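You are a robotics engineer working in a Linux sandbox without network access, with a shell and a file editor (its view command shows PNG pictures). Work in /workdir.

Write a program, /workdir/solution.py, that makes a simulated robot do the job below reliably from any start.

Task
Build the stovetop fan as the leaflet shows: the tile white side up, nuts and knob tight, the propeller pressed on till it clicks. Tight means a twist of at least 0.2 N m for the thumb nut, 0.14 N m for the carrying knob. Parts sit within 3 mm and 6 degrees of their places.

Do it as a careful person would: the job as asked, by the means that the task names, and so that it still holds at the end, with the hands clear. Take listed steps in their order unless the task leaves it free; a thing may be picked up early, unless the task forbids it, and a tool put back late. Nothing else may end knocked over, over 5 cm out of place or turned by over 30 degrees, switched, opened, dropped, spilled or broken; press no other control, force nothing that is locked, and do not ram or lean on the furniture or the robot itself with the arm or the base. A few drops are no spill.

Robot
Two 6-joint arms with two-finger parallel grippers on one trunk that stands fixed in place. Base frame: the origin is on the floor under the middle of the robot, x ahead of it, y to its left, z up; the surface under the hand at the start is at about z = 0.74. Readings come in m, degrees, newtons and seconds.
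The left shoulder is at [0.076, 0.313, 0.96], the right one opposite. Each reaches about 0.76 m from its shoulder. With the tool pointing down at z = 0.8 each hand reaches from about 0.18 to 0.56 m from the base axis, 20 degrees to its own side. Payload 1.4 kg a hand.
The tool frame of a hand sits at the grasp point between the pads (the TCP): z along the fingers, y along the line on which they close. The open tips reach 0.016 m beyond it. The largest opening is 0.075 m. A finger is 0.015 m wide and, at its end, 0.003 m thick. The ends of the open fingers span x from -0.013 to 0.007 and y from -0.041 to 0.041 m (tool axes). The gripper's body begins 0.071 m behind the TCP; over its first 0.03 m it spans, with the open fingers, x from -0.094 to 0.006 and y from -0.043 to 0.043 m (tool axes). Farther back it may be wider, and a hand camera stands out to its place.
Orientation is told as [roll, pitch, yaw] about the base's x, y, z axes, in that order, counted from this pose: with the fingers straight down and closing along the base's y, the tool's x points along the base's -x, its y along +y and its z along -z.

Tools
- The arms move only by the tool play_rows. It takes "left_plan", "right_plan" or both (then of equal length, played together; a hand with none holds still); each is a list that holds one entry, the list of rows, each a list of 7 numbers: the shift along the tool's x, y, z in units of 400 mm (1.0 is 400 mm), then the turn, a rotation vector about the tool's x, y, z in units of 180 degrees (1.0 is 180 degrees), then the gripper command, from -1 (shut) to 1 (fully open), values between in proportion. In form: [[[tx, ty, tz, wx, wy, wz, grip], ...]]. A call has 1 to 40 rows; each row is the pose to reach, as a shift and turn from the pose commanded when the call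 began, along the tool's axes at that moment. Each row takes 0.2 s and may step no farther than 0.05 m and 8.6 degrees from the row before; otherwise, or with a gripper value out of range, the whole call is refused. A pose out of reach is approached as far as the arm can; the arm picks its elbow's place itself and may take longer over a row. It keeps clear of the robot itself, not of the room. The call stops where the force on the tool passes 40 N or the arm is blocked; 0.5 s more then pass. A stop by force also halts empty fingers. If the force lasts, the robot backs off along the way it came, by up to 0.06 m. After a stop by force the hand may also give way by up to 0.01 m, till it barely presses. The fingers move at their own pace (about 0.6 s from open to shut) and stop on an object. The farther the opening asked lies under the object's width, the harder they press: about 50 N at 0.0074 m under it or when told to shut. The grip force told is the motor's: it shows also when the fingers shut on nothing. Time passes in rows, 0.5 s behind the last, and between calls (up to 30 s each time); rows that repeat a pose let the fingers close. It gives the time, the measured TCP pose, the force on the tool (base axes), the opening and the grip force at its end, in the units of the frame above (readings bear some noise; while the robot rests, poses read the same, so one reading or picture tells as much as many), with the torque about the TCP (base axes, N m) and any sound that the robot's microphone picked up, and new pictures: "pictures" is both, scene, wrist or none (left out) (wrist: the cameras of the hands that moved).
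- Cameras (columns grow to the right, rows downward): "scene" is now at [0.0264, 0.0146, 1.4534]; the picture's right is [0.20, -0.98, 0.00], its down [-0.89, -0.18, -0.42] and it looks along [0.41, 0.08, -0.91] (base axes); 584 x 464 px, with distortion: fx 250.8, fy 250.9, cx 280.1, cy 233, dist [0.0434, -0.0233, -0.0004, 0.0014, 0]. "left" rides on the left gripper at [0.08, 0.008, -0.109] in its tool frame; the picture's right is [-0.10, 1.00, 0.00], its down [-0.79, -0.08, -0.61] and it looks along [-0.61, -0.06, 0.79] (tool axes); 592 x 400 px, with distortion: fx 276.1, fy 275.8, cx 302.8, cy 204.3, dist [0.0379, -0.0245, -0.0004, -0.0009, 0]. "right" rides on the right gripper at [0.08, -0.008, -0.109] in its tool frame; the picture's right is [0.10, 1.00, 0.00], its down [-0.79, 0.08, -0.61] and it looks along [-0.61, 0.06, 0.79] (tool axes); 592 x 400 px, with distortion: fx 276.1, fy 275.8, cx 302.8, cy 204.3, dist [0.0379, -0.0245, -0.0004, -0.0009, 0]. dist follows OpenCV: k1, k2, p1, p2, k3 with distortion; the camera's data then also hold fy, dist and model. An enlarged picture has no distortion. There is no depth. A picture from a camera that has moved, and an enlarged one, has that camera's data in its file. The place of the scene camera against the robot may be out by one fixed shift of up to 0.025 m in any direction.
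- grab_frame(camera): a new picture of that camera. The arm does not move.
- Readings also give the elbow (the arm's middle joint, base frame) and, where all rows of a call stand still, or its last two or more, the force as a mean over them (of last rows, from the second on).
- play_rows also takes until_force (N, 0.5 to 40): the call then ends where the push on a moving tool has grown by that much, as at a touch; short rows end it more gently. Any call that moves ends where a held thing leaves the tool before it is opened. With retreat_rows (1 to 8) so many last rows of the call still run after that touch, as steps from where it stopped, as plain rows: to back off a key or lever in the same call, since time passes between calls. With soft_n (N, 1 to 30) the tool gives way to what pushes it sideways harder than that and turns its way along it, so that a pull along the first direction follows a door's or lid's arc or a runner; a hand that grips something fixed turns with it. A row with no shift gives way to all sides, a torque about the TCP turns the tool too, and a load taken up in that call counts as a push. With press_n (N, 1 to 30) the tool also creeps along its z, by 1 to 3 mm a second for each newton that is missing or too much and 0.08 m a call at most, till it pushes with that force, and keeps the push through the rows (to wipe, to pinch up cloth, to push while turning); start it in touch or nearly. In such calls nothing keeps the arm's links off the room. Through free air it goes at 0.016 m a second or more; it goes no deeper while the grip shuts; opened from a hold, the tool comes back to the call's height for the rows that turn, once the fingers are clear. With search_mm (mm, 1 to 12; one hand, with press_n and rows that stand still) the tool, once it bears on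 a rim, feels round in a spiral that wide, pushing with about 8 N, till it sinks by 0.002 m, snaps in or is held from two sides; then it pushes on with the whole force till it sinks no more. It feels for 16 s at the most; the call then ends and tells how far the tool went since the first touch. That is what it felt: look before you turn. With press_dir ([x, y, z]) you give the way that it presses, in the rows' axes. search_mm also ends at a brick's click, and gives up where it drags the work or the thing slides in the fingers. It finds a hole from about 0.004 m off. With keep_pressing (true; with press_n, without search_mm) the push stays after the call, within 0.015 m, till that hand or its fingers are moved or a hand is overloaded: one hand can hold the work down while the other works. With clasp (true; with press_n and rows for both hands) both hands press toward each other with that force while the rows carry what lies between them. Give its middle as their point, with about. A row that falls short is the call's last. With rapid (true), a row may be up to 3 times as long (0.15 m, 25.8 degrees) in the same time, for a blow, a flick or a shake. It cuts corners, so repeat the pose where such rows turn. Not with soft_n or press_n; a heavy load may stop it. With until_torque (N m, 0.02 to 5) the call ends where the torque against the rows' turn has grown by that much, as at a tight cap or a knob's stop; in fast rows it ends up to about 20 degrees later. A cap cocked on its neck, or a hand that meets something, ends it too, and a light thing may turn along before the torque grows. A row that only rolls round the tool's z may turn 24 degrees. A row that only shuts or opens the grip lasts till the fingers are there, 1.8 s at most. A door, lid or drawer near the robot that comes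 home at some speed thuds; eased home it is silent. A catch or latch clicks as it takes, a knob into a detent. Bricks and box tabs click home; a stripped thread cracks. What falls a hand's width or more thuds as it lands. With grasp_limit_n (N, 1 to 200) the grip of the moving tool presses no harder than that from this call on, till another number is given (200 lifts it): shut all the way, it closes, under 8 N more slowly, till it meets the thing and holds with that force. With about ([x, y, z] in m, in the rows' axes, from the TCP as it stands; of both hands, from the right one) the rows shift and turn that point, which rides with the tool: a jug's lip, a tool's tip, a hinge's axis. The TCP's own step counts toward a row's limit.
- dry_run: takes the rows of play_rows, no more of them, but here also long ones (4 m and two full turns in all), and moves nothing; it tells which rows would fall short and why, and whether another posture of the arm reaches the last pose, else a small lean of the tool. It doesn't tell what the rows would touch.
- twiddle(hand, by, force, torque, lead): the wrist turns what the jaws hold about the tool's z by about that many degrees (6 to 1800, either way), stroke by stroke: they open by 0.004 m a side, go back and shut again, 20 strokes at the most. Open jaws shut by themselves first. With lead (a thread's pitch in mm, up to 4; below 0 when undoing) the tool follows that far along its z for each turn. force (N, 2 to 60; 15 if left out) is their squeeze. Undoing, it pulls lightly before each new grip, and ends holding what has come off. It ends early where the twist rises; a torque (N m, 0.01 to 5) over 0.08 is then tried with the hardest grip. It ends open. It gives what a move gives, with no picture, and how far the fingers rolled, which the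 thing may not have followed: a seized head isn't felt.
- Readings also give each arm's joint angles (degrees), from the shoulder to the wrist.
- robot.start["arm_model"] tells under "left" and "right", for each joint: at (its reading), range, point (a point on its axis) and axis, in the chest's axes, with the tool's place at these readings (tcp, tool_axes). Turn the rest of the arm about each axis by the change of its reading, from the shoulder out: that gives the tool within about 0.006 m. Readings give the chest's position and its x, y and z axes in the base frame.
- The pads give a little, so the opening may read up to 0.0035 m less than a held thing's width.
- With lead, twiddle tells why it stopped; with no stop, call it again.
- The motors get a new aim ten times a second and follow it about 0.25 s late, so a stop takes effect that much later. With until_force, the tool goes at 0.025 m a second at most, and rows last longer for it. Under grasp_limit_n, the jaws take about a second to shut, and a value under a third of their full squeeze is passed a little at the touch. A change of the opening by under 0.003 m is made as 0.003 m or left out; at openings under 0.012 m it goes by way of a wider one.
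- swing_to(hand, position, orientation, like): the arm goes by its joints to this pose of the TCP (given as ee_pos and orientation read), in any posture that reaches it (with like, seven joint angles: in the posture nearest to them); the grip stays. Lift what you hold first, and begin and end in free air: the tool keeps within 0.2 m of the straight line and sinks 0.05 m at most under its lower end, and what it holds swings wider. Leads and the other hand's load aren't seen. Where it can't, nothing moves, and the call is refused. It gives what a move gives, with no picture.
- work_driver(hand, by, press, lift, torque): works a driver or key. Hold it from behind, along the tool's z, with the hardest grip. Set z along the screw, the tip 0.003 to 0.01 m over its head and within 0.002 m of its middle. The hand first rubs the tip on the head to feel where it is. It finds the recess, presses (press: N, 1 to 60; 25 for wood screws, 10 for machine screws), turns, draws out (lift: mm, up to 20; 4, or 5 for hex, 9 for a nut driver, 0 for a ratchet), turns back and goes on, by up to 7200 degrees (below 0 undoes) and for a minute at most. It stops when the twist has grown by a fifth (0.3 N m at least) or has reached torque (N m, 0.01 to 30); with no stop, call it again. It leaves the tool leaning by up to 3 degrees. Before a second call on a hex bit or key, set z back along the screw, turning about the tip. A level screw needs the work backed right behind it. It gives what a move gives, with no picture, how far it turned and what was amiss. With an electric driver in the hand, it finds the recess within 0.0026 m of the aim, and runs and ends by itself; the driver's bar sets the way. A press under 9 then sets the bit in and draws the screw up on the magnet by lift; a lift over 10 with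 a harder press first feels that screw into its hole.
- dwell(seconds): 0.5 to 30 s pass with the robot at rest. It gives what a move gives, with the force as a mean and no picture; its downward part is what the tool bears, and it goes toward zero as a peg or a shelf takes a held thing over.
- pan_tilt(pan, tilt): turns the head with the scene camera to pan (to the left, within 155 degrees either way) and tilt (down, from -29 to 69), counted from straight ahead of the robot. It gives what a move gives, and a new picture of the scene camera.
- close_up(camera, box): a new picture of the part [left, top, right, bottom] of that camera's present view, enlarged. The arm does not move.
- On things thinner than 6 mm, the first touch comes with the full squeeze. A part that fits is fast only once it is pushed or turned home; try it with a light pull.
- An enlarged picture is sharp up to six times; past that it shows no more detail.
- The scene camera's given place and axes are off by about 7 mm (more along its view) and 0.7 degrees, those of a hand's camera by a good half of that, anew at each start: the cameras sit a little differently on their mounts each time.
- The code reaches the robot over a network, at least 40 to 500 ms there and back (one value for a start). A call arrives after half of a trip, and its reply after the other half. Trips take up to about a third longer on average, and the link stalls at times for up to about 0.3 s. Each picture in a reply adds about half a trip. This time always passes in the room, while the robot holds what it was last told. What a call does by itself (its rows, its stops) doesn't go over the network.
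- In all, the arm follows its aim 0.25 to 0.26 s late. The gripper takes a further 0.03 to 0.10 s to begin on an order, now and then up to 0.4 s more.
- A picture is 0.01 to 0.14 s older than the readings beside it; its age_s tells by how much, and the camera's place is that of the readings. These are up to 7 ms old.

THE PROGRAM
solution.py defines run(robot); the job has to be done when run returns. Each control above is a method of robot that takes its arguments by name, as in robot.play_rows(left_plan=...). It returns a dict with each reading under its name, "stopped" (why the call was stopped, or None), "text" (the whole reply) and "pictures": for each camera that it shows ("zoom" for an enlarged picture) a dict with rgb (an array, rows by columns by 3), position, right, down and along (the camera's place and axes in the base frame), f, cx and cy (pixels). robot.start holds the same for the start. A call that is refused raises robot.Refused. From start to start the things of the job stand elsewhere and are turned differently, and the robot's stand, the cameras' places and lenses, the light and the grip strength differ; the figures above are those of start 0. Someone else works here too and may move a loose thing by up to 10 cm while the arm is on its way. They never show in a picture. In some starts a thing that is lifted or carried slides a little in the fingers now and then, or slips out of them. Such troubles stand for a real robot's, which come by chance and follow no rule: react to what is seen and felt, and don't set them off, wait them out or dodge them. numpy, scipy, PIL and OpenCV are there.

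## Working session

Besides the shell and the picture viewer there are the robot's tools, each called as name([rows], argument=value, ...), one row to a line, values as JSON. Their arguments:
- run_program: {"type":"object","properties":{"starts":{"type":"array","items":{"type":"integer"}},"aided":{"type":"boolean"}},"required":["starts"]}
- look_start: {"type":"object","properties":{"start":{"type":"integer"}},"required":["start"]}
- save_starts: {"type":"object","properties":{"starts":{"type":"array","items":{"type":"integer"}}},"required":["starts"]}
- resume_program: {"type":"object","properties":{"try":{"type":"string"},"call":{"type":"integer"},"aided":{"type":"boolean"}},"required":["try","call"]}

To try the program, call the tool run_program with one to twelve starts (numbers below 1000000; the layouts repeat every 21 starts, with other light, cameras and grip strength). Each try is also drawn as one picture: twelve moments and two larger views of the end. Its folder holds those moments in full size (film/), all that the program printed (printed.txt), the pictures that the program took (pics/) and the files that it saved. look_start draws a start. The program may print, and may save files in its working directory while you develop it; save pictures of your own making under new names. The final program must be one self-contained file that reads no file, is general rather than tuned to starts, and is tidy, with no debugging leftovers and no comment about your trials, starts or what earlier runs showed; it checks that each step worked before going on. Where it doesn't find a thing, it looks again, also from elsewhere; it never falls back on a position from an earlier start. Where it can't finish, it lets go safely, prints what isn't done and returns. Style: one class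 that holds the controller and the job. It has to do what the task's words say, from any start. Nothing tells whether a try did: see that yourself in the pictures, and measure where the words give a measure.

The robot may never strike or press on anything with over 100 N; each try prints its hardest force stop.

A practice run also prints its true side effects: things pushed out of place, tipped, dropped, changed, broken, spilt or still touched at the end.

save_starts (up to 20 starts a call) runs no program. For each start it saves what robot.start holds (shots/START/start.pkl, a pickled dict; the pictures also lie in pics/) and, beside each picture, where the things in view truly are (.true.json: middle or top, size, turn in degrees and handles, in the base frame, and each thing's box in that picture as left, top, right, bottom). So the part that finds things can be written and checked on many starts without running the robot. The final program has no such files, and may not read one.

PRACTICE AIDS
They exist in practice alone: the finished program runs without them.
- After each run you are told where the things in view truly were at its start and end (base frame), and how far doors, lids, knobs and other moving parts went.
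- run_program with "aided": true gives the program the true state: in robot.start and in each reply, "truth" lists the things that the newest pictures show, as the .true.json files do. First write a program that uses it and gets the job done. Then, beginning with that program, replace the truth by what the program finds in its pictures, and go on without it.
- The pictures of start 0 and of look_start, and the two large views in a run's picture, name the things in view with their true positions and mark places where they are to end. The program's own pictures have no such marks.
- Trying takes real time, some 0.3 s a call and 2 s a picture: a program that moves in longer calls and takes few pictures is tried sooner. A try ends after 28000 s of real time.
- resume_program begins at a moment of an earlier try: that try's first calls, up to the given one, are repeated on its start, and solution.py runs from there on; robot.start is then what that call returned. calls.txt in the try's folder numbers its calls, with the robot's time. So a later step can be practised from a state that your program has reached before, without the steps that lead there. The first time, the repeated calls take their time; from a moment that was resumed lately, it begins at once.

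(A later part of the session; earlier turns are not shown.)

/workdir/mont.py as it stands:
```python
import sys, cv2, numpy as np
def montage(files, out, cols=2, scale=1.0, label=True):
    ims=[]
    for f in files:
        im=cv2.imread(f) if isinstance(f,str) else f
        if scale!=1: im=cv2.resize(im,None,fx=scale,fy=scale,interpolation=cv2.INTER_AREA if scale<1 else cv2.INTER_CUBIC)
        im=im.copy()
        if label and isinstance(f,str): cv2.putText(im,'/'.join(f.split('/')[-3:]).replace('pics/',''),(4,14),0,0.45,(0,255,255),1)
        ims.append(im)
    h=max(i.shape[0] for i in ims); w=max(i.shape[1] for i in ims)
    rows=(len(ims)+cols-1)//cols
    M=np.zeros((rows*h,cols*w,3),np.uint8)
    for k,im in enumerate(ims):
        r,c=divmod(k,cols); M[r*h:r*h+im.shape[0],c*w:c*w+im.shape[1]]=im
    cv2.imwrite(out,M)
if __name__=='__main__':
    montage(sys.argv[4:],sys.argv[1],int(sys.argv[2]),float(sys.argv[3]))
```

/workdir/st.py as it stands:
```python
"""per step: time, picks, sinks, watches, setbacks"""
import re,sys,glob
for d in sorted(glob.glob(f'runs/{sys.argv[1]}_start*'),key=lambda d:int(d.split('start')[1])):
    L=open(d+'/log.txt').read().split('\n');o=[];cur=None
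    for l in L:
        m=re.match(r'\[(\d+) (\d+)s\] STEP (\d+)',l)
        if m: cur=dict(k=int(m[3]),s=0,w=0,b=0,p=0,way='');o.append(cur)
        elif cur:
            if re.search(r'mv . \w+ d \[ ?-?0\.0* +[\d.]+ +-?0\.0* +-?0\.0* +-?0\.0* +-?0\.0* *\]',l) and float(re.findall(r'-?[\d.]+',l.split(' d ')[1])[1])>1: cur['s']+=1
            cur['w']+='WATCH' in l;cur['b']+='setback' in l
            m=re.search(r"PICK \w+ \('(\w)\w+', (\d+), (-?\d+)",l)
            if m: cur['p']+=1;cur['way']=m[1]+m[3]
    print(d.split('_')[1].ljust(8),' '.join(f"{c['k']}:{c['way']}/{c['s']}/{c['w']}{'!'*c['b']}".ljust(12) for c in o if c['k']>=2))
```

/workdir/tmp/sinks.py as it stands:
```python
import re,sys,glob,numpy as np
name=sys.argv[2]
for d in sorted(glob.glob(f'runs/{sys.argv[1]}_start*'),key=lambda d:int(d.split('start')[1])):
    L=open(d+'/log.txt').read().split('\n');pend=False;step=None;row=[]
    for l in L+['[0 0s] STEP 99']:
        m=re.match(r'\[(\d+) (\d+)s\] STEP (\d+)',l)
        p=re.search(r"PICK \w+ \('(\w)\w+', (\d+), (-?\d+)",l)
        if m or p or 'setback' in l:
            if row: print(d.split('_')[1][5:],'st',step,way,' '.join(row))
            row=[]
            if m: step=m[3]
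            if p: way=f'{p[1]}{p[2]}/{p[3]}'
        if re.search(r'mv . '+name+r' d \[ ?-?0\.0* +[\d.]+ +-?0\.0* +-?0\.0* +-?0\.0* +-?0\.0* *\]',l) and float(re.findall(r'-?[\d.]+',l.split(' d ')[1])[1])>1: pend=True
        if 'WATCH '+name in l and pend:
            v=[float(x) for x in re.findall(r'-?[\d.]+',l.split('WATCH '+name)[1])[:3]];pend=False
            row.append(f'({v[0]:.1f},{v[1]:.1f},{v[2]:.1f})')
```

run_program(starts=[12,13,14,15,16,17,18,19,20,22,26,31], aided=true)

```text
start 12: the program ran to its end; ended at 938 s after 557 calls; force stops 0; side effects: none; picture: runs/072_start12/film.png
truly, at the start (base frame, m): fan foot middle [0.562, 0.116, 0.791], turned 84.0 degrees; round thermometer middle [0.568, -0.069, 0.747], turned 101.0 degrees; thermo tile middle [0.444, 0.334, 0.745], turned 161.0 degrees; finned block middle [0.534, 0.302, 0.79], turned -79.0 degrees; fan motor middle [0.466, -0.032, 0.755], turned -64.0 degrees; insulating spacer middle [0.642, 0.436, 0.745], turned -53.0 degrees; insulating spacer middle [0.417, 0.046, 0.745], turned 29.0 degrees; thumb nut middle [0.39, -0.29, 0.747], turned 2.0 degrees; thumb nut middle [0.66, -0.119, 0.747], turned -58.0 degrees; carrying knob middle [0.573, 0.423, 0.754], turned -103.0 degrees; propeller middle [0.524, -0.253, 0.755], turned 163.0 degrees
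truly, at the end (base frame, m): fan foot middle [0.333, 0.005, 0.791], turned -46.0 degrees; round thermometer middle [0.305, -0.023, 0.755], turned 129.0 degrees; thermo tile middle [0.347, 0.017, 0.82], turned 134.0 degrees; finned block middle [0.454, 0.361, 0.79], turned -101.0 degrees; fan motor middle [0.485, -0.057, 0.755], turned -35.0 degrees; insulating spacer middle [0.642, 0.436, 0.745], turned -53.0 degrees; insulating spacer middle [0.421, 0.117, 0.745], turned 27.0 degrees; thumb nut middle [0.39, -0.29, 0.747], turned 2.0 degrees; thumb nut middle [0.66, -0.119, 0.747], turned -58.0 degrees; carrying knob middle [0.573, 0.423, 0.754], turned -103.0 degrees; propeller middle [0.489, -0.322, 0.755], turned 163.0 degrees
FAILED the tile

start 13: the program ran to its end; ended at 3147 s after 2338 calls; force stops 0; side effects: none; picture: runs/072_start13/film.png
truly, at the start (base frame, m): fan foot middle [0.372, -0.067, 0.791], turned 86.0 degrees; round thermometer middle [0.626, 0.093, 0.747], turned 111.0 degrees; thermo tile middle [0.491, 0.346, 0.745], turned 55.0 degrees; finned block middle [0.712, 0.339, 0.79], turned -179.0 degrees; fan motor middle [0.516, -0.147, 0.755], turned -99.0 degrees; insulating spacer middle [0.611, 0.018, 0.745], turned -23.0 degrees; insulating spacer middle [0.534, 0.084, 0.745], turned 42.0 degrees; thumb nut middle [0.358, -0.439, 0.747], turned 71.0 degrees; thumb nut middle [0.372, -0.264, 0.747], turned -118.0 degrees; carrying knob middle [0.678, -0.097, 0.754], turned 126.0 degrees; propeller middle [0.554, -0.27, 0.755], turned 4.0 degrees
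truly, at the end (base frame, m): fan foot middle [0.34, 0.002, 0.791], turned 3.0 degrees; round thermometer middle [0.342, -0.039, 0.755], turned 122.0 degrees; thermo tile middle [0.339, 0.02, 0.819], turned 92.0 degrees; finned block middle [0.338, 0.016, 0.874], turned 4.0 degrees; fan motor middle [0.341, -0.028, 0.878], turned 4.0 degrees; insulating spacer middle [0.399, 0.023, 0.819], turned 11.0 degrees; insulating spacer middle [0.278, 0.017, 0.819], turned 62.0 degrees; thumb nut middle [0.279, 0.017, 0.839], turned 127.0 degrees; carrying knob middle [0.338, 0.02, 0.931], turned -128.0 degrees; propeller middle [0.343, -0.052, 0.878], turned -177.0 degrees
DONE

start 14: the program ran to its end; ended at 2416 s after 1570 calls; force stops 0; side effects: none; picture: runs/072_start14/film.png
truly, at the start (base frame, m): fan foot middle [0.503, 0.031, 0.791], turned 105.0 degrees; round thermometer middle [0.485, -0.194, 0.747], turned 134.0 degrees; thermo tile middle [0.472, 0.169, 0.745], turned 41.0 degrees; finned block middle [0.652, 0.336, 0.79], turned 82.0 degrees; fan motor middle [0.491, -0.117, 0.755], turned -108.0 degrees; insulating spacer middle [0.285, 0.17, 0.745], turned 112.0 degrees; insulating spacer middle [0.397, 0.21, 0.745], turned -105.0 degrees; thumb nut middle [0.372, -0.277, 0.747], turned -66.0 degrees; thumb nut middle [0.388, -0.094, 0.747], turned 128.0 degrees; carrying knob middle [0.38, 0.287, 0.754], turned -158.0 degrees; propeller middle [0.631, -0.239, 0.755], turned -78.0 degrees
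truly, at the end (base frame, m): fan foot middle [0.348, 0.009, 0.791], turned 5.0 degrees; round thermometer middle [0.351, -0.031, 0.755], turned -134.0 degrees; thermo tile middle [0.346, 0.027, 0.819], turned 95.0 degrees; finned block middle [0.348, 0.024, 0.874], turned 5.0 degrees; fan motor middle [0.352, -0.02, 0.878], turned 5.0 degrees; insulating spacer middle [0.406, 0.033, 0.819], turned 40.0 degrees; insulating spacer middle [0.287, 0.022, 0.819], turned -82.0 degrees; thumb nut middle [0.287, 0.023, 0.838], turned 127.0 degrees; carrying knob middle [0.348, 0.028, 0.93], turned -155.0 degrees; propeller middle [0.354, -0.044, 0.877], turned 22.0 degrees
DONE

start 15: the program ran to its end; ended at 224 s after 124 calls; force stops 0; side effects: fan foot is still touched; picture: runs/072_start15/film.png
truly, at the start (base frame, m): fan foot middle [0.621, -0.046, 0.791], turned -55.0 degrees; round thermometer middle [0.41, 0.352, 0.747], turned 110.0 degrees; thermo tile middle [0.574, 0.322, 0.745], turned 85.0 degrees; finned block middle [0.536, 0.201, 0.79], turned -10.0 degrees; fan motor middle [0.475, -0.156, 0.755], turned -72.0 degrees; insulating spacer middle [0.413, 0.252, 0.745], turned -67.0 degrees; insulating spacer middle [0.702, 0.099, 0.745], turned -175.0 degrees; thumb nut middle [0.46, 0.077, 0.747], turned 57.0 degrees; thumb nut middle [0.354, -0.004, 0.747], turned -133.0 degrees; carrying knob middle [0.489, 0.408, 0.754], turned -44.0 degrees; propeller middle [0.581, -0.316, 0.755], turned -52.0 degrees
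truly, at the end (base frame, m): fan foot middle [0.348, -0.196, 0.794], turned -51.0 degrees; round thermometer middle [0.41, 0.352, 0.747], turned 110.0 degrees; thermo tile middle [0.574, 0.322, 0.745], turned 85.0 degrees; finned block middle [0.536, 0.201, 0.79], turned -10.0 degrees; fan motor middle [0.475, -0.156, 0.755], turned -72.0 degrees; insulating spacer middle [0.413, 0.252, 0.745], turned -67.0 degrees; insulating spacer middle [0.702, 0.099, 0.745], turned -175.0 degrees; thumb nut middle [0.46, 0.077, 0.747], turned 57.0 degrees; carrying knob middle [0.489, 0.408, 0.754], turned -44.0 degrees; propeller middle [0.581, -0.316, 0.755], turned -52.0 degrees
EXC AttributeError("'types.SimpleNamespace' object has no attribute 'bare_sag'")

start 16: the program ran to its end; ended at 2424 s after 1407 calls; force stops 0; side effects: none; picture: runs/072_start16/film.png
truly, at the start (base frame, m): fan foot middle [0.412, 0.128, 0.791], turned -35.0 degrees; round thermometer middle [0.457, 0.362, 0.747], turned 119.0 degrees; thermo tile middle [0.762, 0.379, 0.745], turned -59.0 degrees; finned block middle [0.62, 0.158, 0.79], turned 179.0 degrees; fan motor middle [0.401, -0.014, 0.755], turned -62.0 degrees; insulating spacer middle [0.664, 0.273, 0.745], turned -164.0 degrees; insulating spacer middle [0.533, 0.353, 0.745], turned -90.0 degrees; thumb nut middle [0.458, -0.09, 0.747], turned 153.0 degrees; thumb nut middle [0.531, -0.249, 0.747], turned 81.0 degrees; carrying knob middle [0.5, 0.5, 0.754], turned -60.0 degrees; propeller middle [0.728, -0.3, 0.755], turned -96.0 degrees
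truly, at the end (base frame, m): fan foot middle [0.34, 0.0, 0.791], turned 3.0 degrees; round thermometer middle [0.342, -0.04, 0.755], turned 163.0 degrees; thermo tile middle [0.339, 0.018, 0.819], turned -87.0 degrees; finned block middle [0.34, 0.016, 0.874], turned 3.0 degrees; fan motor middle [0.342, -0.029, 0.878], turned 3.0 degrees; insulating spacer middle [0.279, 0.015, 0.819], turned -156.0 degrees; insulating spacer middle [0.398, 0.022, 0.819], turned -102.0 degrees; thumb nut middle [0.279, 0.015, 0.838], turned 149.0 degrees; carrying knob middle [0.34, 0.019, 0.93], turned -88.0 degrees; propeller middle [0.343, -0.053, 0.877], turned 21.0 degrees
DONE

start 17: the program ran to its end; ended at 2354 s after 1331 calls; force stops 0; side effects: none; picture: runs/072_start17/film.png
truly, at the start (base frame, m): fan foot middle [0.609, -0.14, 0.791], turned -100.0 degrees; round thermometer middle [0.416, 0.021, 0.747], turned 6.0 degrees; thermo tile middle [0.361, -0.102, 0.745], turned 52.0 degrees; finned block middle [0.632, 0.171, 0.79], turned 132.0 degrees; fan motor middle [0.476, -0.207, 0.755], turned -119.0 degrees; insulating spacer middle [0.489, 0.199, 0.745], turned 163.0 degrees; insulating spacer middle [0.655, 0.06, 0.745], turned -10.0 degrees; thumb nut middle [0.555, -0.021, 0.747], turned 4.0 degrees; thumb nut middle [0.389, -0.285, 0.747], turned -6.0 degrees; carrying knob middle [0.476, -0.015, 0.754], turned 62.0 degrees; propeller middle [0.538, -0.365, 0.755], turned -42.0 degrees
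truly, at the end (base frame, m): fan foot middle [0.335, 0.0, 0.791], turned 4.0 degrees; round thermometer middle [0.337, -0.04, 0.755], turned 92.0 degrees; thermo tile middle [0.334, 0.018, 0.819], turned -176.0 degrees; finned block middle [0.333, 0.016, 0.874], turned 4.0 degrees; fan motor middle [0.336, -0.029, 0.878], turned 4.0 degrees; insulating spacer middle [0.393, 0.023, 0.819], turned 47.0 degrees; insulating spacer middle [0.273, 0.015, 0.819], turned 29.0 degrees; thumb nut middle [0.274, 0.015, 0.838], turned 3.0 degrees; carrying knob middle [0.333, 0.019, 0.93], turned 109.0 degrees; propeller middle [0.337, -0.053, 0.877], turned 4.0 degrees
DONE

start 18: the program ran to its end; ended at 2424 s after 1957 calls; force stops 0; side effects: none; picture: runs/072_start18/film.png
truly, at the start (base frame, m): fan foot middle [0.627, -0.033, 0.791], turned 7.0 degrees; round thermometer middle [0.591, 0.318, 0.747], turned 136.0 degrees; thermo tile middle [0.444, 0.234, 0.745], turned -140.0 degrees; finned block middle [0.571, 0.162, 0.79], turned -67.0 degrees; fan motor middle [0.468, -0.042, 0.755], turned -52.0 degrees; insulating spacer middle [0.691, 0.262, 0.745], turned -103.0 degrees; insulating spacer middle [0.705, 0.171, 0.745], turned -102.0 degrees; thumb nut middle [0.506, 0.028, 0.747], turned 130.0 degrees; thumb nut middle [0.385, -0.018, 0.747], turned -160.0 degrees; carrying knob middle [0.351, 0.306, 0.754], turned -156.0 degrees; propeller middle [0.533, -0.253, 0.755], turned -57.0 degrees
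truly, at the end (base frame, m): fan foot middle [0.34, 0.003, 0.791], turned -45.0 degrees; round thermometer middle [0.312, -0.025, 0.755], turned -133.0 degrees; thermo tile middle [0.353, 0.017, 0.819], turned 135.0 degrees; finned block middle [0.508, 0.141, 0.79], turned -18.0 degrees; fan motor middle [0.487, -0.066, 0.755], turned -40.0 degrees; insulating spacer middle [0.312, 0.059, 0.819], turned 168.0 degrees; insulating spacer middle [0.395, -0.026, 0.819], turned -59.0 degrees; thumb nut middle [0.506, 0.028, 0.747], turned 130.0 degrees; thumb nut middle [0.421, -0.128, 0.747], turned -179.0 degrees; carrying knob middle [0.351, 0.306, 0.754], turned -156.0 degrees; propeller middle [0.533, -0.253, 0.755], turned -57.0 degrees
FAILED the finned block

start 19: the program ran to its end; ended at 2511 s after 1372 calls; force stops 0; side effects: none; picture: runs/072_start19/film.png
truly, at the start (base frame, m): fan foot middle [0.58, 0.016, 0.791], turned 8.0 degrees; round thermometer middle [0.372, 0.14, 0.747], turned -157.0 degrees; thermo tile middle [0.396, -0.072, 0.745], turned -126.0 degrees; finned block middle [0.588, 0.357, 0.79], turned -58.0 degrees; fan motor middle [0.523, -0.184, 0.755], turned -105.0 degrees; insulating spacer middle [0.396, 0.308, 0.745], turned -179.0 degrees; insulating spacer middle [0.546, 0.229, 0.745], turned -171.0 degrees; thumb nut middle [0.43, 0.045, 0.747], turned -178.0 degrees; thumb nut middle [0.418, -0.165, 0.747], turned 159.0 degrees; carrying knob middle [0.515, 0.145, 0.754], turned -3.0 degrees; propeller middle [0.484, -0.338, 0.755], turned -99.0 degrees
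truly, at the end (base frame, m): fan foot middle [0.357, -0.007, 0.791], turned 1.0 degrees; round thermometer middle [0.358, -0.047, 0.755], turned -63.0 degrees; thermo tile middle [0.358, 0.011, 0.819], turned -89.0 degrees; finned block middle [0.358, 0.008, 0.874], turned 1.0 degrees; fan motor middle [0.359, -0.037, 0.878], turned 1.0 degrees; insulating spacer middle [0.297, 0.01, 0.819], turned -174.0 degrees; thumb nut middle [0.417, 0.013, 0.838], turned -33.0 degrees; thumb nut middle [0.297, 0.01, 0.838], turned 151.0 degrees; carrying knob middle [0.358, 0.011, 0.93], turned -38.0 degrees; propeller middle [0.359, -0.061, 0.877], turned -153.0 degrees
DONE

start 20: the program ran to its end; ended at 514 s after 342 calls; force stops 0; side effects: none; picture: runs/072_start20/film.png
truly, at the start (base frame, m): fan foot middle [0.566, 0.007, 0.791], turned -158.0 degrees; round thermometer middle [0.385, -0.064, 0.747], turned 10.0 degrees; thermo tile middle [0.329, 0.027, 0.745], turned 147.0 degrees; finned block middle [0.64, 0.249, 0.79], turned 134.0 degrees; fan motor middle [0.475, -0.16, 0.755], turned -65.0 degrees; insulating spacer middle [0.375, 0.193, 0.745], turned -164.0 degrees; insulating spacer middle [0.524, 0.341, 0.745], turned -89.0 degrees; thumb nut middle [0.693, -0.06, 0.747], turned 108.0 degrees; thumb nut middle [0.46, -0.264, 0.747], turned 73.0 degrees; carrying knob middle [0.39, 0.131, 0.754], turned -87.0 degrees; propeller middle [0.658, -0.275, 0.755], turned -113.0 degrees
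truly, at the end (base frame, m): fan foot middle [0.569, 0.015, 0.791], turned -160.0 degrees; round thermometer middle [0.385, -0.174, 0.747], turned 12.0 degrees; thermo tile middle [0.301, 0.158, 0.745], turned 110.0 degrees; finned block middle [0.64, 0.249, 0.79], turned 134.0 degrees; fan motor middle [0.475, -0.16, 0.755], turned -65.0 degrees; insulating spacer middle [0.375, 0.193, 0.745], turned -164.0 degrees; insulating spacer middle [0.524, 0.341, 0.745], turned -89.0 degrees; thumb nut middle [0.693, -0.06, 0.747], turned 108.0 degrees; thumb nut middle [0.46, -0.264, 0.747], turned 73.0 degrees; carrying knob middle [0.422, 0.119, 0.754], turned -84.0 degrees; propeller middle [0.658, -0.275, 0.755], turned -113.0 degrees
FAILED the foot

start 22: the program ran to its end; ended at 2306 s after 1260 calls; force stops 0; side effects: none; picture: runs/072_start22/film.png
truly, at the start (base frame, m): fan foot middle [0.314, -0.025, 0.791], turned -60.0 degrees; round thermometer middle [0.57, -0.135, 0.747], turned -151.0 degrees; thermo tile middle [0.479, 0.093, 0.745], turned -38.0 degrees; finned block middle [0.587, 0.217, 0.79], turned -105.0 degrees; fan motor middle [0.453, -0.207, 0.755], turned -101.0 degrees; insulating spacer middle [0.545, 0.029, 0.745], turned 3.0 degrees; insulating spacer middle [0.477, 0.157, 0.745], turned 69.0 degrees; thumb nut middle [0.508, -0.279, 0.747], turned -176.0 degrees; thumb nut middle [0.381, -0.318, 0.747], turned 40.0 degrees; carrying knob middle [0.672, -0.027, 0.754], turned -23.0 degrees; propeller middle [0.539, -0.455, 0.755], turned 47.0 degrees
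truly, at the end (base frame, m): fan foot middle [0.36, 0.002, 0.791], turned 3.0 degrees; round thermometer middle [0.363, -0.038, 0.755], turned -74.0 degrees; thermo tile middle [0.359, 0.02, 0.819], turned -88.0 degrees; finned block middle [0.361, 0.018, 0.874], turned 3.0 degrees; fan motor middle [0.362, -0.027, 0.878], turned 3.0 degrees; insulating spacer middle [0.3, 0.018, 0.819], turned 30.0 degrees; insulating spacer middle [0.419, 0.023, 0.819], turned -8.0 degrees; thumb nut middle [0.3, 0.018, 0.838], turned -162.0 degrees; carrying knob middle [0.36, 0.021, 0.93], turned -20.0 degrees; propeller middle [0.364, -0.051, 0.877], turned -161.0 degrees
DONE

start 26: the program ran to its end; ended at 2739 s after 1386 calls; force stops 0; side effects: none; picture: runs/072_start26/film.png
truly, at the start (base frame, m): fan foot middle [0.544, -0.114, 0.791], turned -98.0 degrees; round thermometer middle [0.675, -0.061, 0.747], turned -18.0 degrees; thermo tile middle [0.55, 0.313, 0.745], turned 97.0 degrees; finned block middle [0.736, 0.172, 0.79], turned -101.0 degrees; fan motor middle [0.513, -0.245, 0.755], turned -71.0 degrees; insulating spacer middle [0.465, 0.054, 0.745], turned 142.0 degrees; insulating spacer middle [0.393, 0.096, 0.745], turned -37.0 degrees; thumb nut middle [0.394, -0.095, 0.747], turned -74.0 degrees; thumb nut middle [0.696, -0.179, 0.747], turned -12.0 degrees; carrying knob middle [0.482, 0.348, 0.754], turned 44.0 degrees; propeller middle [0.536, -0.502, 0.755], turned 27.0 degrees
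truly, at the end (base frame, m): fan foot middle [0.349, 0.004, 0.791], turned 3.0 degrees; round thermometer middle [0.351, -0.036, 0.755], turned 77.0 degrees; thermo tile middle [0.348, 0.022, 0.819], turned 94.0 degrees; finned block middle [0.348, 0.019, 0.874], turned 4.0 degrees; fan motor middle [0.351, -0.026, 0.878], turned 4.0 degrees; insulating spacer middle [0.288, 0.018, 0.819], turned -159.0 degrees; insulating spacer middle [0.408, 0.027, 0.819], turned -99.0 degrees; thumb nut middle [0.288, 0.019, 0.838], turned -81.0 degrees; thumb nut middle [0.408, 0.026, 0.838], turned 98.0 degrees; carrying knob middle [0.348, 0.022, 0.93], turned -3.0 degrees; propeller middle [0.352, -0.05, 0.877], turned 27.0 degrees
DONE

start 31: the program ran to its end; ended at 2817 s after 2073 calls; force stops 0; side effects: none; picture: runs/072_start31/film.png
truly, at the start (base frame, m): fan foot middle [0.446, 0.04, 0.791], turned 3.0 degrees; round thermometer middle [0.492, 0.177, 0.747], turned -120.0 degrees; thermo tile middle [0.3, 0.21, 0.745], turned -31.0 degrees; finned block middle [0.719, 0.175, 0.79], turned -95.0 degrees; fan motor middle [0.498, -0.084, 0.755], turned -78.0 degrees; insulating spacer middle [0.676, 0.303, 0.745], turned 16.0 degrees; insulating spacer middle [0.664, 0.041, 0.745], turned -154.0 degrees; thumb nut middle [0.493, -0.147, 0.747], turned -80.0 degrees; thumb nut middle [0.401, -0.192, 0.747], turned -157.0 degrees; carrying knob middle [0.6, 0.312, 0.754], turned -113.0 degrees; propeller middle [0.648, -0.099, 0.755], turned -10.0 degrees
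truly, at the end (base frame, m): fan foot middle [0.334, -0.004, 0.791], turned 3.0 degrees; round thermometer middle [0.336, -0.044, 0.755], turned -48.0 degrees; thermo tile middle [0.333, 0.014, 0.819], turned 3.0 degrees; finned block middle [0.333, 0.012, 0.874], turned 3.0 degrees; fan motor middle [0.336, -0.033, 0.878], turned 3.0 degrees; insulating spacer middle [0.273, 0.011, 0.819], turned -2.0 degrees; thumb nut middle [0.273, 0.011, 0.838], turned -154.0 degrees; carrying knob middle [0.333, 0.015, 0.93], turned -113.0 degrees; propeller middle [0.337, -0.057, 0.877], turned -177.0 degrees
DONE
```

```bash
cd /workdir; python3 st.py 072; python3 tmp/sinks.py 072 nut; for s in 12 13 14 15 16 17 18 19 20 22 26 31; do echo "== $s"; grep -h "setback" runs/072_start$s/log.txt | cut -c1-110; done
```

```text
start12  2:r35/1/9    3:l0/1/9!!!!!!!!
start13  2:r35/1/11   3:l0/1/10    4:l20/1/6!   5:l20/1/10   6:l0/1/20    7:r30/3/28   8:r30/1/5!!  9:r10/1/6    10:r40/1/9   11:r-10/0/26
start14  2:r35/1/9    3:l0/1/9     4:l0/1/9     5:l0/1/12    6:l20/1/9    7:r30/4/23   8:r30/16/78! 9:l10/1/6    10:r40/2/18  11:r-10/0/21
start15  
start16  2:r40/1/8    3:l10/1/9    4:l0/1/10    5:l10/1/6    6:l0/3/24    7:r30/5/27   8:r30/1/7    9:l10/1/7    10:r40/1/12! 11:r-10/0/19
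start17  2:r35/1/8    3:r0/1/10    4:l0/1/7     5:l20/1/11   6:l0/1/7     7:r30/1/6    8:r30/7/30   9:l10/1/8    10:r40/2/25  11:r-10/0/8 
start18  2:r40/1/9!   3:l0/1/20    4:l0/1/34!!!! 5:l10/1/13!  6:l10/0/136!!!!!!!!
start19  2:r35/1/10   3:r10/1/10   4:l0/1/10    5:l0/1/11    6:l10/1/11   7:r30/2/10   8:r40/1/7    9:l10/1/5    10:r40/1/12  11:r-10/0/33
start20  
start22  2:r35/1/9    3:l0/1/10    4:l0/1/8!    5:l20/1/7    6:l20/1/8!   7:r30/1/7    8:r30/6/29   9:r10/1/5    10:r40/1/16  11:r-10/0/12
start26  2:r35/1/8    3:l10/1/10!  4:l0/1/8     5:l0/1/8     6:l20/1/11   7:r30/2/17   8:r40/3/15   9:l10/1/8!   10:r40/1/9   11:r-10/0/24
start31  2:r40/1/8!   3:l0/1/13    4:l20/1/10   5:l10/1/7    6:l20/1/17   7:r30/4/19   8:r30/4/28   9:l10/1/11   10:r40/1/14  11:r-10/0/100!
13 st 7 r10/30 (-0.1,-0.1,-1.2) (0.8,0.2,-0.2) (-1.2,-1.1,-5.0)
13 st 8 r330/30 (1.2,-0.9,-5.8)
14 st 7 r20/30 (-0.4,0.1,-0.7) (0.6,0.5,0.0) (0.3,-0.1,-0.1) (-0.5,-0.1,-6.1)
14 st 8 r0/30 (0.5,-0.2,-0.6) (0.0,0.3,0.3) (-0.3,0.2,0.4) (-0.3,-0.1,-0.6) (0.6,0.4,0.4) (0.4,0.0,0.5) (1.2,-0.5,-0.8) (-0.1,0.5,0.5) (-0.6,0.1,0.3) (0.8,0.0,-1.2) (0.1,-0.0,-0.0) (0.4,0.1,0.5)
14 st 8 r40/30 (0.4,-0.3,-0.7) (0.2,0.0,-0.4) (-0.1,-0.1,0.1) (-0.5,0.1,-6.7)
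16 st 7 r20/30 (0.2,-0.2,-0.6) (-0.1,-0.4,-2.3) (-0.5,-0.5,-0.5) (-0.1,-0.1,-0.1) (-0.6,-0.8,-6.1)
16 st 8 r0/30 (1.5,-1.1,-5.8)
17 st 7 r30/30 (-1.1,-0.3,-4.5)
17 st 8 r0/30 (0.4,-0.6,-1.1) (0.2,-0.7,-0.6) (0.7,-0.8,-1.2) (-0.1,-0.2,0.1) (0.3,-0.3,-1.1) (0.2,-1.3,-0.8) (1.4,-0.8,-6.3)
19 st 7 r30/30 (0.2,-0.1,-0.9) (-0.5,-0.2,-5.9)
19 st 8 r320/40 (0.9,-1.6,-5.9)
22 st 7 r0/30 (-1.2,-0.8,-6.0)
22 st 8 r0/30 (0.7,-0.6,-0.7) (0.3,-0.1,-0.6) (0.8,-0.5,-0.0) (-0.1,-0.1,0.3) (-0.2,0.1,0.3) (0.1,-0.5,-6.0)
26 st 7 r30/30 (0.3,-0.1,-0.2) (-0.4,-0.9,-5.8)
26 st 8 r0/40 (-0.1,-0.2,-0.4) (-0.1,0.5,0.1) (0.4,-1.1,-5.9)
31 st 7 r20/30 (0.2,-0.5,-0.3) (0.2,0.1,0.4) (0.2,-0.3,-0.9) (-1.0,-1.4,-5.6)
31 st 8 r10/30 (0.6,-0.5,-1.0) (-0.3,0.4,-0.1) (0.3,-0.3,-0.8) (1.9,-0.9,-5.9)
== 12
[298 467s] setback: the tile does not sit in its place
[337 548s] setback: the tile is not where it was
[397 668s] setback: the tile is not where it was
[436 745s] setback: the tile is not where it was
[473 815s] setback: the tile is not where it was
[510 893s] setback: no hand can reach the tile
[533 905s] setback: no hand can reach the tile
[553 922s] setback: no hand can reach the tile
== 13
[84 129s] setback: the right arm was stopped: stopped in row 7 (right hand): the held thing left the tool; the
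[124 178s] setback: the right arm was stopped: stopped in row 24 (right hand): the held thing left the tool; t
[162 219s] setback: the right arm was stopped: stopped in row 7 (right hand): the held thing left the tool; th
[354 478s] setback: the spacer is not where it was
[991 1604s] setback: the fingers do not hold the nut
[1457 2038s] setback: the nut does not get tight
== 14
[97 143s] setback: the nut is not where it was
[867 1223s] setback: the nut does not go in
== 15
[117 206s] setback: the fingers do not hold the foot
== 16
[1107 2043s] setback: the motor is not where it was
== 17
== 18
[133 214s] setback: the left arm was stopped: stopped in row 8 (left hand): the arm was blocked; the commanded
[136 219s] setback: the left arm was stopped: stopped in row 8 (left hand): the arm was blocked; the commanded
[231 409s] setback: the thermometer is not where it was
[456 688s] setback: the fingers do not hold the spacer
[508 759s] setback: the fingers do not hold the spacer
[550 820s] setback: the spacer is not between the fingers
[691 988s] setback: the spacer does not come to rest over its place
[836 1161s] setback: the fingers do not hold the spacer
[1061 1404s] setback: the block does not come to rest over its place
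[1184 1545s] setback: the block does not come to rest over its place
[1301 1682s] setback: the block does not come to rest over its place
[1433 1829s] setback: the block does not come to rest over its place
[1552 1962s] setback: the block does not come to rest over its place
[1681 2102s] setback: the block does not come to rest over its place
[1825 2264s] setback: the block does not come to rest over its place
[1942 2395s] setback: the block does not come to rest over its place
== 19
== 20
[150 252s] setback: the foot is not where it was
[177 289s] setback: the foot is not where it was
[204 326s] setback: the foot is not where it was
[229 360s] setback: the foot is not where it was
[256 396s] setback: the foot is not where it was
[281 428s] setback: the foot is not where it was
[308 464s] setback: the foot is not where it was
[335 501s] setback: the foot is not where it was
== 22
[206 328s] setback: the spacer is not where it was
[363 541s] setback: the left arm was stopped: stopped in row 7 (left hand): the held thing left the tool; the 
== 26
[285 514s] setback: the tile does not sit in its place
[893 1850s] setback: the knob is not where it was
== 31
[116 201s] setback: the thermometer is not where it was
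[1696 2472s] setback: the propeller does not go on its shaft
```

```bash
cd /workdir && echo == 20; awk '/PICK foot/{c++} c>=1&&c<=2' runs/072_start20/log.txt | cut -c1-190 | head -30; echo == 15; tail -32 runs/072_start15/log.txt | cut -c1-190
```

```text
== 20
[146 238s] PICK foot ('right', 180, 35) [571.61  -8.69]
[147 244s]     mv l  d [-86.2 -58.   42.7   5.    0.2   0.1] err [-0.3  -0.65  0.23  0.19  0.69  0.77] mm [-3.1 -0.3  1.2] F [-0.8 -1.  -0.6] sag [-0.  -0.3  0.3  0.   0.4 -0. ]
[149 252s]     mv r  d [ 90.9  61.9 -56.9 -30.2   5.3   7.5] err [-0.08  0.22  0.1  -0.54 -0.04  0.35] mm [ 1.3  0.3 -1.8] F [-0.7 -0.2 -0.7] sag [ 0.2 -0.2  0.3  0.1  0.1  0.4]
[150 252s]   fit foot q=0.28 at [589.11  18.43 744.6 ] yaw -163.4 tilt 1.8 d [-26.26 -18.76   4.73   0.9    1.48  -5.05]
[150 252s] setback: the foot is not where it was
[154 258s]     mv r  d [ 0.2 -4.6 -0.   4.7  0.1  0.2] err [-0.06  0.48 -0.61 -0.49 -0.05 -0.11] mm [3.6 1.6 0.1] F [ 0.4 -0.7 -0.6] sag [ 0.2 -0.1  0.3 -0.1  0.1  0.4]
[155 264s]     mv r  d [-90.9 -57.4  57.5  25.3  -5.5  -7.8] err [ 0.13 -0.78  0.14 -0.27  0.12 -0.95] mm [-0.2 -0.8  2.1] F [ 0.1  1.6 -0.7] sag [ 0.3 -0.4  0.4 -0.2  0.1 -0. ]
[164 264s]   fit propeller q=0.89 at [ 649.69 -271.28  748.34] yaw 66.7 tilt 0.3 d [-8.9   0.12  8.34 -0.2   0.24 18.73]
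[165 264s]   fit block q=0.87 at [638.1  247.98 739.38] yaw 133.8 tilt 0.4 d [-51.49  16.13  -0.62   0.03   0.39 -42.23]
[166 264s]   fit motor q=0.73 at [ 495.09 -150.45  736.24] yaw -65.6 tilt 0.2 d [-13.49 -19.28  -3.76   0.11   0.25 114.44]
[167 264s]   fit tile q=0.91 at [300.84 160.6  736.35] yaw 19.6 tilt 0.2 d [  0.6   -0.08  -3.65   0.16  -0.14 -28.44]
[168 264s]   fit thermometer q=0.70 at [ 382.51 -171.71  741.89] yaw -1.0 tilt 0.5 d [-1.5   3.28  1.89 -0.04 -0.51 -0.99]
[169 264s]   fit knob q=0.81 at [421.67 120.69 738.59] yaw 2.0 tilt 0.3 d [-0.21 -0.54 -1.41  0.02 -0.27  1.98]
[170 264s]   fit spacer q=0.88 at [374.58 194.71 737.94] yaw 6.2 tilt 0.1 d [ 0.14 -0.07 -2.06 -0.14  0.02  6.16]
[171 264s]   fit spacer q=0.88 at [523.72 341.95 739.33] yaw -5.3 tilt 0.2 d [-0.34 -0.43 -0.67 -0.14 -0.15 -5.26]
[172 264s]   fit nut q=0.85 at [ 457.7  -262.35  739.05] yaw -6.2 tilt 0.2 d [-0.7   0.28 -0.95  0.23  0.06 -6.22]
[173 264s]   fit nut q=0.79 at [692.23 -59.66 740.15] yaw -0.4 tilt 0.2 d [-1.85  0.25  0.15 -0.02  0.17 -0.45]
[174 264s]   fit foot q=0.79 at [571.62  -8.7  739.92] yaw -158.4 tilt 0.2 d [-9.94  7.02 -0.08  0.18  0.02 25.6 ]
[174 264s] EXAMINE foot
[174 264s] PICK foot ('right', 180, 35) [571.62  -8.7 ]
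[176 289s]     mv r  d [ 90.8  62.1 -57.  -28.8   5.3   8.3] err [-0.09  0.49 -0.48  0.35 -0.16  0.48] mm [ 0.1  0.  -2.5] F [1.4 0.8 0.2] sag [ 0.2 -0.2  0.1 -0.   0.   0.2]
[177 289s]   fit foot q=0.26 at [589.67  18.63 742.86] yaw -165.4 tilt 0.9 d [-26.84 -18.75   3.01   0.35   0.78  -6.96]
[177 289s] setback: the foot is not where it was
[181 294s]     mv r  d [ 0.2 -4.6 -0.1  4.7  0.1  0.2] err [-0.18  1.17 -0.5   0.05  0.05  0.  ] mm [ 1.4 -1.4 -8.1] F [3.  2.6 0.2] sag [ 0.2  0.2 -0.  -0.   0.   0.2]
[182 301s]     mv r  d [-90.8 -58.4  58.   23.8  -5.4  -8.1] err [ 0.15 -0.52  0.09 -0.18  0.14 -0.83] mm [-0.2 -0.6  1.4] F [ 0.6  0.8 -0.9] sag [ 0.3 -0.1  0.  -0.1  0.1 -0.2]
[191 301s]   fit propeller q=0.89 at [ 649.66 -271.27  748.37] yaw 66.7 tilt 0.3 d [-8.91  0.15  8.37 -0.19  0.24 18.72]
[192 301s]   fit block q=0.87 at [638.1  247.98 739.39] yaw 133.8 tilt 0.4 d [-51.48  16.13  -0.61   0.03   0.39 -42.23]
[193 301s]   fit motor q=0.71 at [ 494.88 -150.39  736.55] yaw -65.6 tilt 0.2 d [-13.28 -19.34  -3.45   0.09   0.21 114.42]
[194 301s]   fit tile q=0.91 at [300.82 160.6  736.38] yaw 19.6 tilt 0.2 d [  0.58  -0.07  -3.62   0.21  -0.1  -28.41]
[195 301s]   fit thermometer q=0.70 at [ 382.64 -171.76  741.61] yaw -2.2 tilt 0.5 d [-1.37  3.23  1.61  0.01 -0.49 -2.18]
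== 15
[116 204s]   fit foot q=0.67 at [654.09 -51.14 739.03] yaw -56.4 tilt 0.3 d [ 0.06 -0.49  0.5  -0.09 -0.01 -0.17]
[117 206s] setback: the fingers do not hold the foot
[120 210s]     mv l foot d [-0.1 -2.9 -2.2  5.2 -0.1 -0.1] err [-0.    0.86  1.55 -1.15 -0.28  0.05] mm [ -4.6   1.3 -17.2] F [-2.   0.4 -6.6] sag [-0.1  0.1  0.1  0.2  0.5  0.4]
[121 218s]     mv l foot d [ 32.8 -28.8  55.7 -32.6  29.1  17. ] err [-0.02 -0.56  0.72  0.34 -1.54 -0.89] mm [-5.1  1.3 -0.4] F [-1.   2.3 -5. ] sag [-0.1 -0.2  0.4  0.4  0.5  0.4]
[122 218s]   fit foot q=0.33 at [ 376.26 -197.9   769.42] yaw -58.4 tilt 1.3 d [0.36 1.8  0.16 0.78 0.48 0.68]
[122 218s]   fit foot q=0.43 at [ 377.59 -199.28  769.56] yaw -58.3 tilt 3.1 d [2.22 2.23 0.31 1.99 1.8  0.76]
[122 218s]   fit foot q=0.47 at [ 377.31 -195.17  770.31] yaw -56.1 tilt 1.9 d [-1.45  4.11  1.02  1.47  0.63  2.93]
[123 222s]     mv l foot d [-0.9  4.1  0.3 -5.6 -2.6  0.2] err [ 0.2  -0.2  -0.22  0.11 -0.35 -0.18] mm [-1.6 -2.9  3. ] F [ 0.   0.4 -4.8] sag [ 0.  -0.2  0.4  0.4  0.4  0.4]
[124 224s]     mv l foot d [-0.2  1.7  0.3 -1.6  0.4  0.2] err [-0.03 -0.67 -0.34 -0.54 -0.35  0.15] mm [ 2.3 -5.  10.3] F [-1.4  1.5 -3.9] sag [ 0.  -0.2  0.4  0.4  0.4  0.4]
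[124 224s] Traceback (most recent call last):
  File "solution.py", line 2174, in run
    try: f(robot)
         ~^^^^^^^
  File "solution.py", line 2267, in run
    whole(begin(robot))
    ~~~~~^^^^^^^^^^^^^^
  File "solution.py", line 2243, in whole
    ok=b.attempt(step)
  File "solution.py", line 2061, in attempt
    self.free_hands()
    ~~~~~~~~~~~~~~~^^
  File "solution.py", line 2054, in free_hands
    self.put(arm.load, self.plan_hop(arm.load, [arm.load.way])[1])
    ~~~~~~~~^^^^^^^^^^^^^^^^^^^^^^^^^^^^^^^^^^^^^^^^^^^^^^^^^^^^^^
  File "solution.py", line 1514, in put
    self.release(arm, part.kind.opening)
    ~~~~~~~~~~~~^^^^^^^^^^^^^^^^^^^^^^^^
  File "solution.py", line 1522, in release
    arm.sag = arm.bare_sag
              ^^^^^^^^^^^^
AttributeError: 'types.SimpleNamespace' object has no attribute 'bare_sag'
```

```bash
cd /workdir && grep -E "fit foot|PICK" runs/072_start20/log.txt | head -24 | cut -c1-170; echo; awk '/PICK foot/{c++} c>=1' runs/072_start15/log.txt | cut -c1-190 | head -16; python3 mont.py tmp/m.png 3 .9 runs/072_start20/fits/0150_foot0.jpg runs/072_start20/fits/0174_foot0.jpg runs/072_start15/fits/0116_foot0.jpg runs/072_start15/fits/0122_foot0.jpg runs/072_start15/fits/011[0-4]_foot0.jpg
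```

```text
[18 18s]   fit foot q=0.80 at [594.37 -18.79 736.48] yaw -158.6 tilt 0.4 d [-11.86   6.16  -3.52   0.35   0.24  25.39]
[30 18s]   fit foot q=0.79 at [594.76 -18.83 736.21] yaw -158.6 tilt 0.4 d [-0.34  0.18 -0.27 -0.04 -0.03  0.03]
[33 43s]   fit foot q=0.35 at [573.21  -3.86 742.34] yaw -149.1 tilt 3.6 d [ 14.64 -21.07   2.34   3.29  -1.56   9.56]
[35 48s]   fit foot q=0.59 at [569.94  -8.96 743.86] yaw -160.1 tilt 2.0 d [ 19.55 -17.51   3.86   1.74  -1.01  -1.47]
[37 56s]   fit foot q=0.73 at [574.81  -4.07 740.81] yaw -157.1 tilt 0.5 d [ 0.79  1.78  0.81 -0.15 -0.47  1.36]
[39 61s]   fit foot q=0.68 at [571.78  -7.84 738.68] yaw -157.7 tilt 0.5 d [-1.09  0.03 -1.32  0.1  -0.52  0.61]
[41 65s]   fit foot q=0.77 at [571.16  -9.93 739.46] yaw -158.1 tilt 0.3 d [ 0.23  1.33 -0.54 -0.07 -0.26  0.16]
[45 79s]   fit foot q=0.42 at [602.26  11.28 750.53] yaw -164.1 tilt 2.7 d [-35.67  -7.26  10.53   2.13   1.62  -5.89]
[47 84s]   fit foot q=0.34 at [605.26   6.87 742.77] yaw -166.1 tilt 3.8 d [-36.83  -2.06   2.77   0.23   3.84  -7.8 ]
[49 91s]   fit foot q=0.30 at [598.86   6.18 752.15] yaw -162.3 tilt 3.0 d [-30.63  -3.79  12.15  -0.81   2.93  -3.94]
[51 96s]   fit foot q=0.21 at [692.37  75.15 739.66] yaw -171.6 tilt 2.8 d [-143.02  -33.27   -0.34    2.35    1.53  -13.33]
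[53 100s]   fit foot q=0.29 at [586.39  10.66 754.7 ] yaw -169.2 tilt 5.1 d [-20.7  -12.56  14.7   -3.84  -3.4  -10.98]
[55 107s]   fit foot q=0.23 at [608.43  57.35 734.48] yaw -161.9 tilt 4.5 d [-58.45 -47.79  -5.52  -4.27   1.45  -3.59]
[65 114s]   fit foot q=0.80 at [571.61  -8.69 739.93] yaw -158.4 tilt 0.2 d [-8.91  6.13 -0.07  0.18  0.03 25.6 ]
[77 114s] PICK tile ('left', 270, 0) [327.16  29.02]
[96 161s] PICK thermometer ('right', 30, 0) [382.59 -62.19]
[122 202s] PICK knob ('left', 330, 0) [389.78 133.43]
[146 238s] PICK foot ('right', 180, 35) [571.61  -8.69]
[150 252s]   fit foot q=0.28 at [589.11  18.43 744.6 ] yaw -163.4 tilt 1.8 d [-26.26 -18.76   4.73   0.9    1.48  -5.05]
[174 264s]   fit foot q=0.79 at [571.62  -8.7  739.92] yaw -158.4 tilt 0.2 d [-9.94  7.02 -0.08  0.18  0.02 25.6 ]
[174 264s] PICK foot ('right', 180, 35) [571.62  -8.7 ]
[177 289s]   fit foot q=0.26 at [589.67  18.63 742.86] yaw -165.4 tilt 0.9 d [-26.84 -18.75   3.01   0.35   0.78  -6.96]
[201 301s]   fit foot q=0.79 at [571.63  -8.7  739.91] yaw -158.4 tilt 0.2 d [-8.93  6.13 -0.09  0.18  0.03 25.61]
[201 301s] PICK foot ('right', 180, 35) [571.63  -8.7 ]

[106 179s] PICK foot ('left', 0, 60) [651.04 -48.55]
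[107 186s]     mv r  d [-88.6 -72.3  66.6  -4.7  -0.1   0.2] err [-0.02 -0.32 -0.66  0.56  0.29  1.05] mm [ 0.3 -0.7  3.9] F [0. 0. 1.] sag [ 0.2 -0.1 -0.1  0.2 -0.1  0.2]
[109 196s]     mv l  d [ 83.2  74.6 -64.5 -55.3 -27.1 -16.7] err [ 0.33  0.67  0.47  0.41 -0.06 -0.18] mm [ -6.2  -1.3 -11.7] F [-3.5  2.1 -0.9] sag [-0.2  0.2  0.1  0.2  0.7  0.7]
[110 196s]   fit foot q=0.66 at [656.46 -48.66 738.89] yaw -56.0 tilt 0.3 d [ 3.14  4.42 -0.28  0.49 -0.34 -0.22]
[111 198s]     mv l  d [-0.6  2.1 -2.1 -1.3 -0.3 -0.3] err [ 0.21 -0.26  0.02 -0.21 -0.4  -0.5 ] mm [-0.6 -3.2  3.5] F [-4.4  1.7  0.9] sag [-0.1  0.1  0.1  0.2  0.5  0.4]
[112 198s]   fit foot q=0.64 at [656.55 -50.06 738.94] yaw -57.1 tilt 0.6 d [ 1.22 -0.71  0.05  0.41  0.26 -1.11]
[113 201s]     mv l  d [  0.6   9.3 -11.3   2.4   0.1   0.4] err [ 0.01 -0.33  0.27 -0.58 -0.16 -0.27] mm [ 1.2 -1.   3.6] F [-5.   0.9  0.6] sag [-0.1  0.1  0.1  0.2  0.5  0.4]
[114 201s]   fit foot q=0.65 at [654.46 -50.82 738.54] yaw -56.3 tilt 0.3 d [-0.5  -2.17 -0.38 -0.37 -0.2   0.8 ]
[115 204s]     mv l  d [0.  0.  0.  1.3 0.  0.7] err [-0.03 -0.24  0.41  0.05 -0.12 -0.48] mm [-0.9  0.8 -0.3] F [-2.3  1.2  0.2] sag [-0.1  0.1  0.1  0.2  0.5  0.4]
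[116 204s]   fit foot q=0.67 at [654.09 -51.14 739.03] yaw -56.4 tilt 0.3 d [ 0.06 -0.49  0.5  -0.09 -0.01 -0.17]
[117 206s] setback: the fingers do not hold the foot
[120 210s]     mv l foot d [-0.1 -2.9 -2.2  5.2 -0.1 -0.1] err [-0.    0.86  1.55 -1.15 -0.28  0.05] mm [ -4.6   1.3 -17.2] F [-2.   0.4 -6.6] sag [-0.1  0.1  0.1  0.2  0.5  0.4]
[121 218s]     mv l foot d [ 32.8 -28.8  55.7 -32.6  29.1  17. ] err [-0.02 -0.56  0.72  0.34 -1.54 -0.89] mm [-5.1  1.3 -0.4] F [-1.   2.3 -5. ] sag [-0.1 -0.2  0.4  0.4  0.5  0.4]
[122 218s]   fit foot q=0.33 at [ 376.26 -197.9   769.42] yaw -58.4 tilt 1.3 d [0.36 1.8  0.16 0.78 0.48 0.68]
[122 218s]   fit foot q=0.43 at [ 377.59 -199.28  769.56] yaw -58.3 tilt 3.1 d [2.22 2.23 0.31 1.99 1.8  0.76]
[122 218s]   fit foot q=0.47 at [ 377.31 -195.17  770.31] yaw -56.1 tilt 1.9 d [-1.45  4.11  1.02  1.47  0.63  2.93]
```

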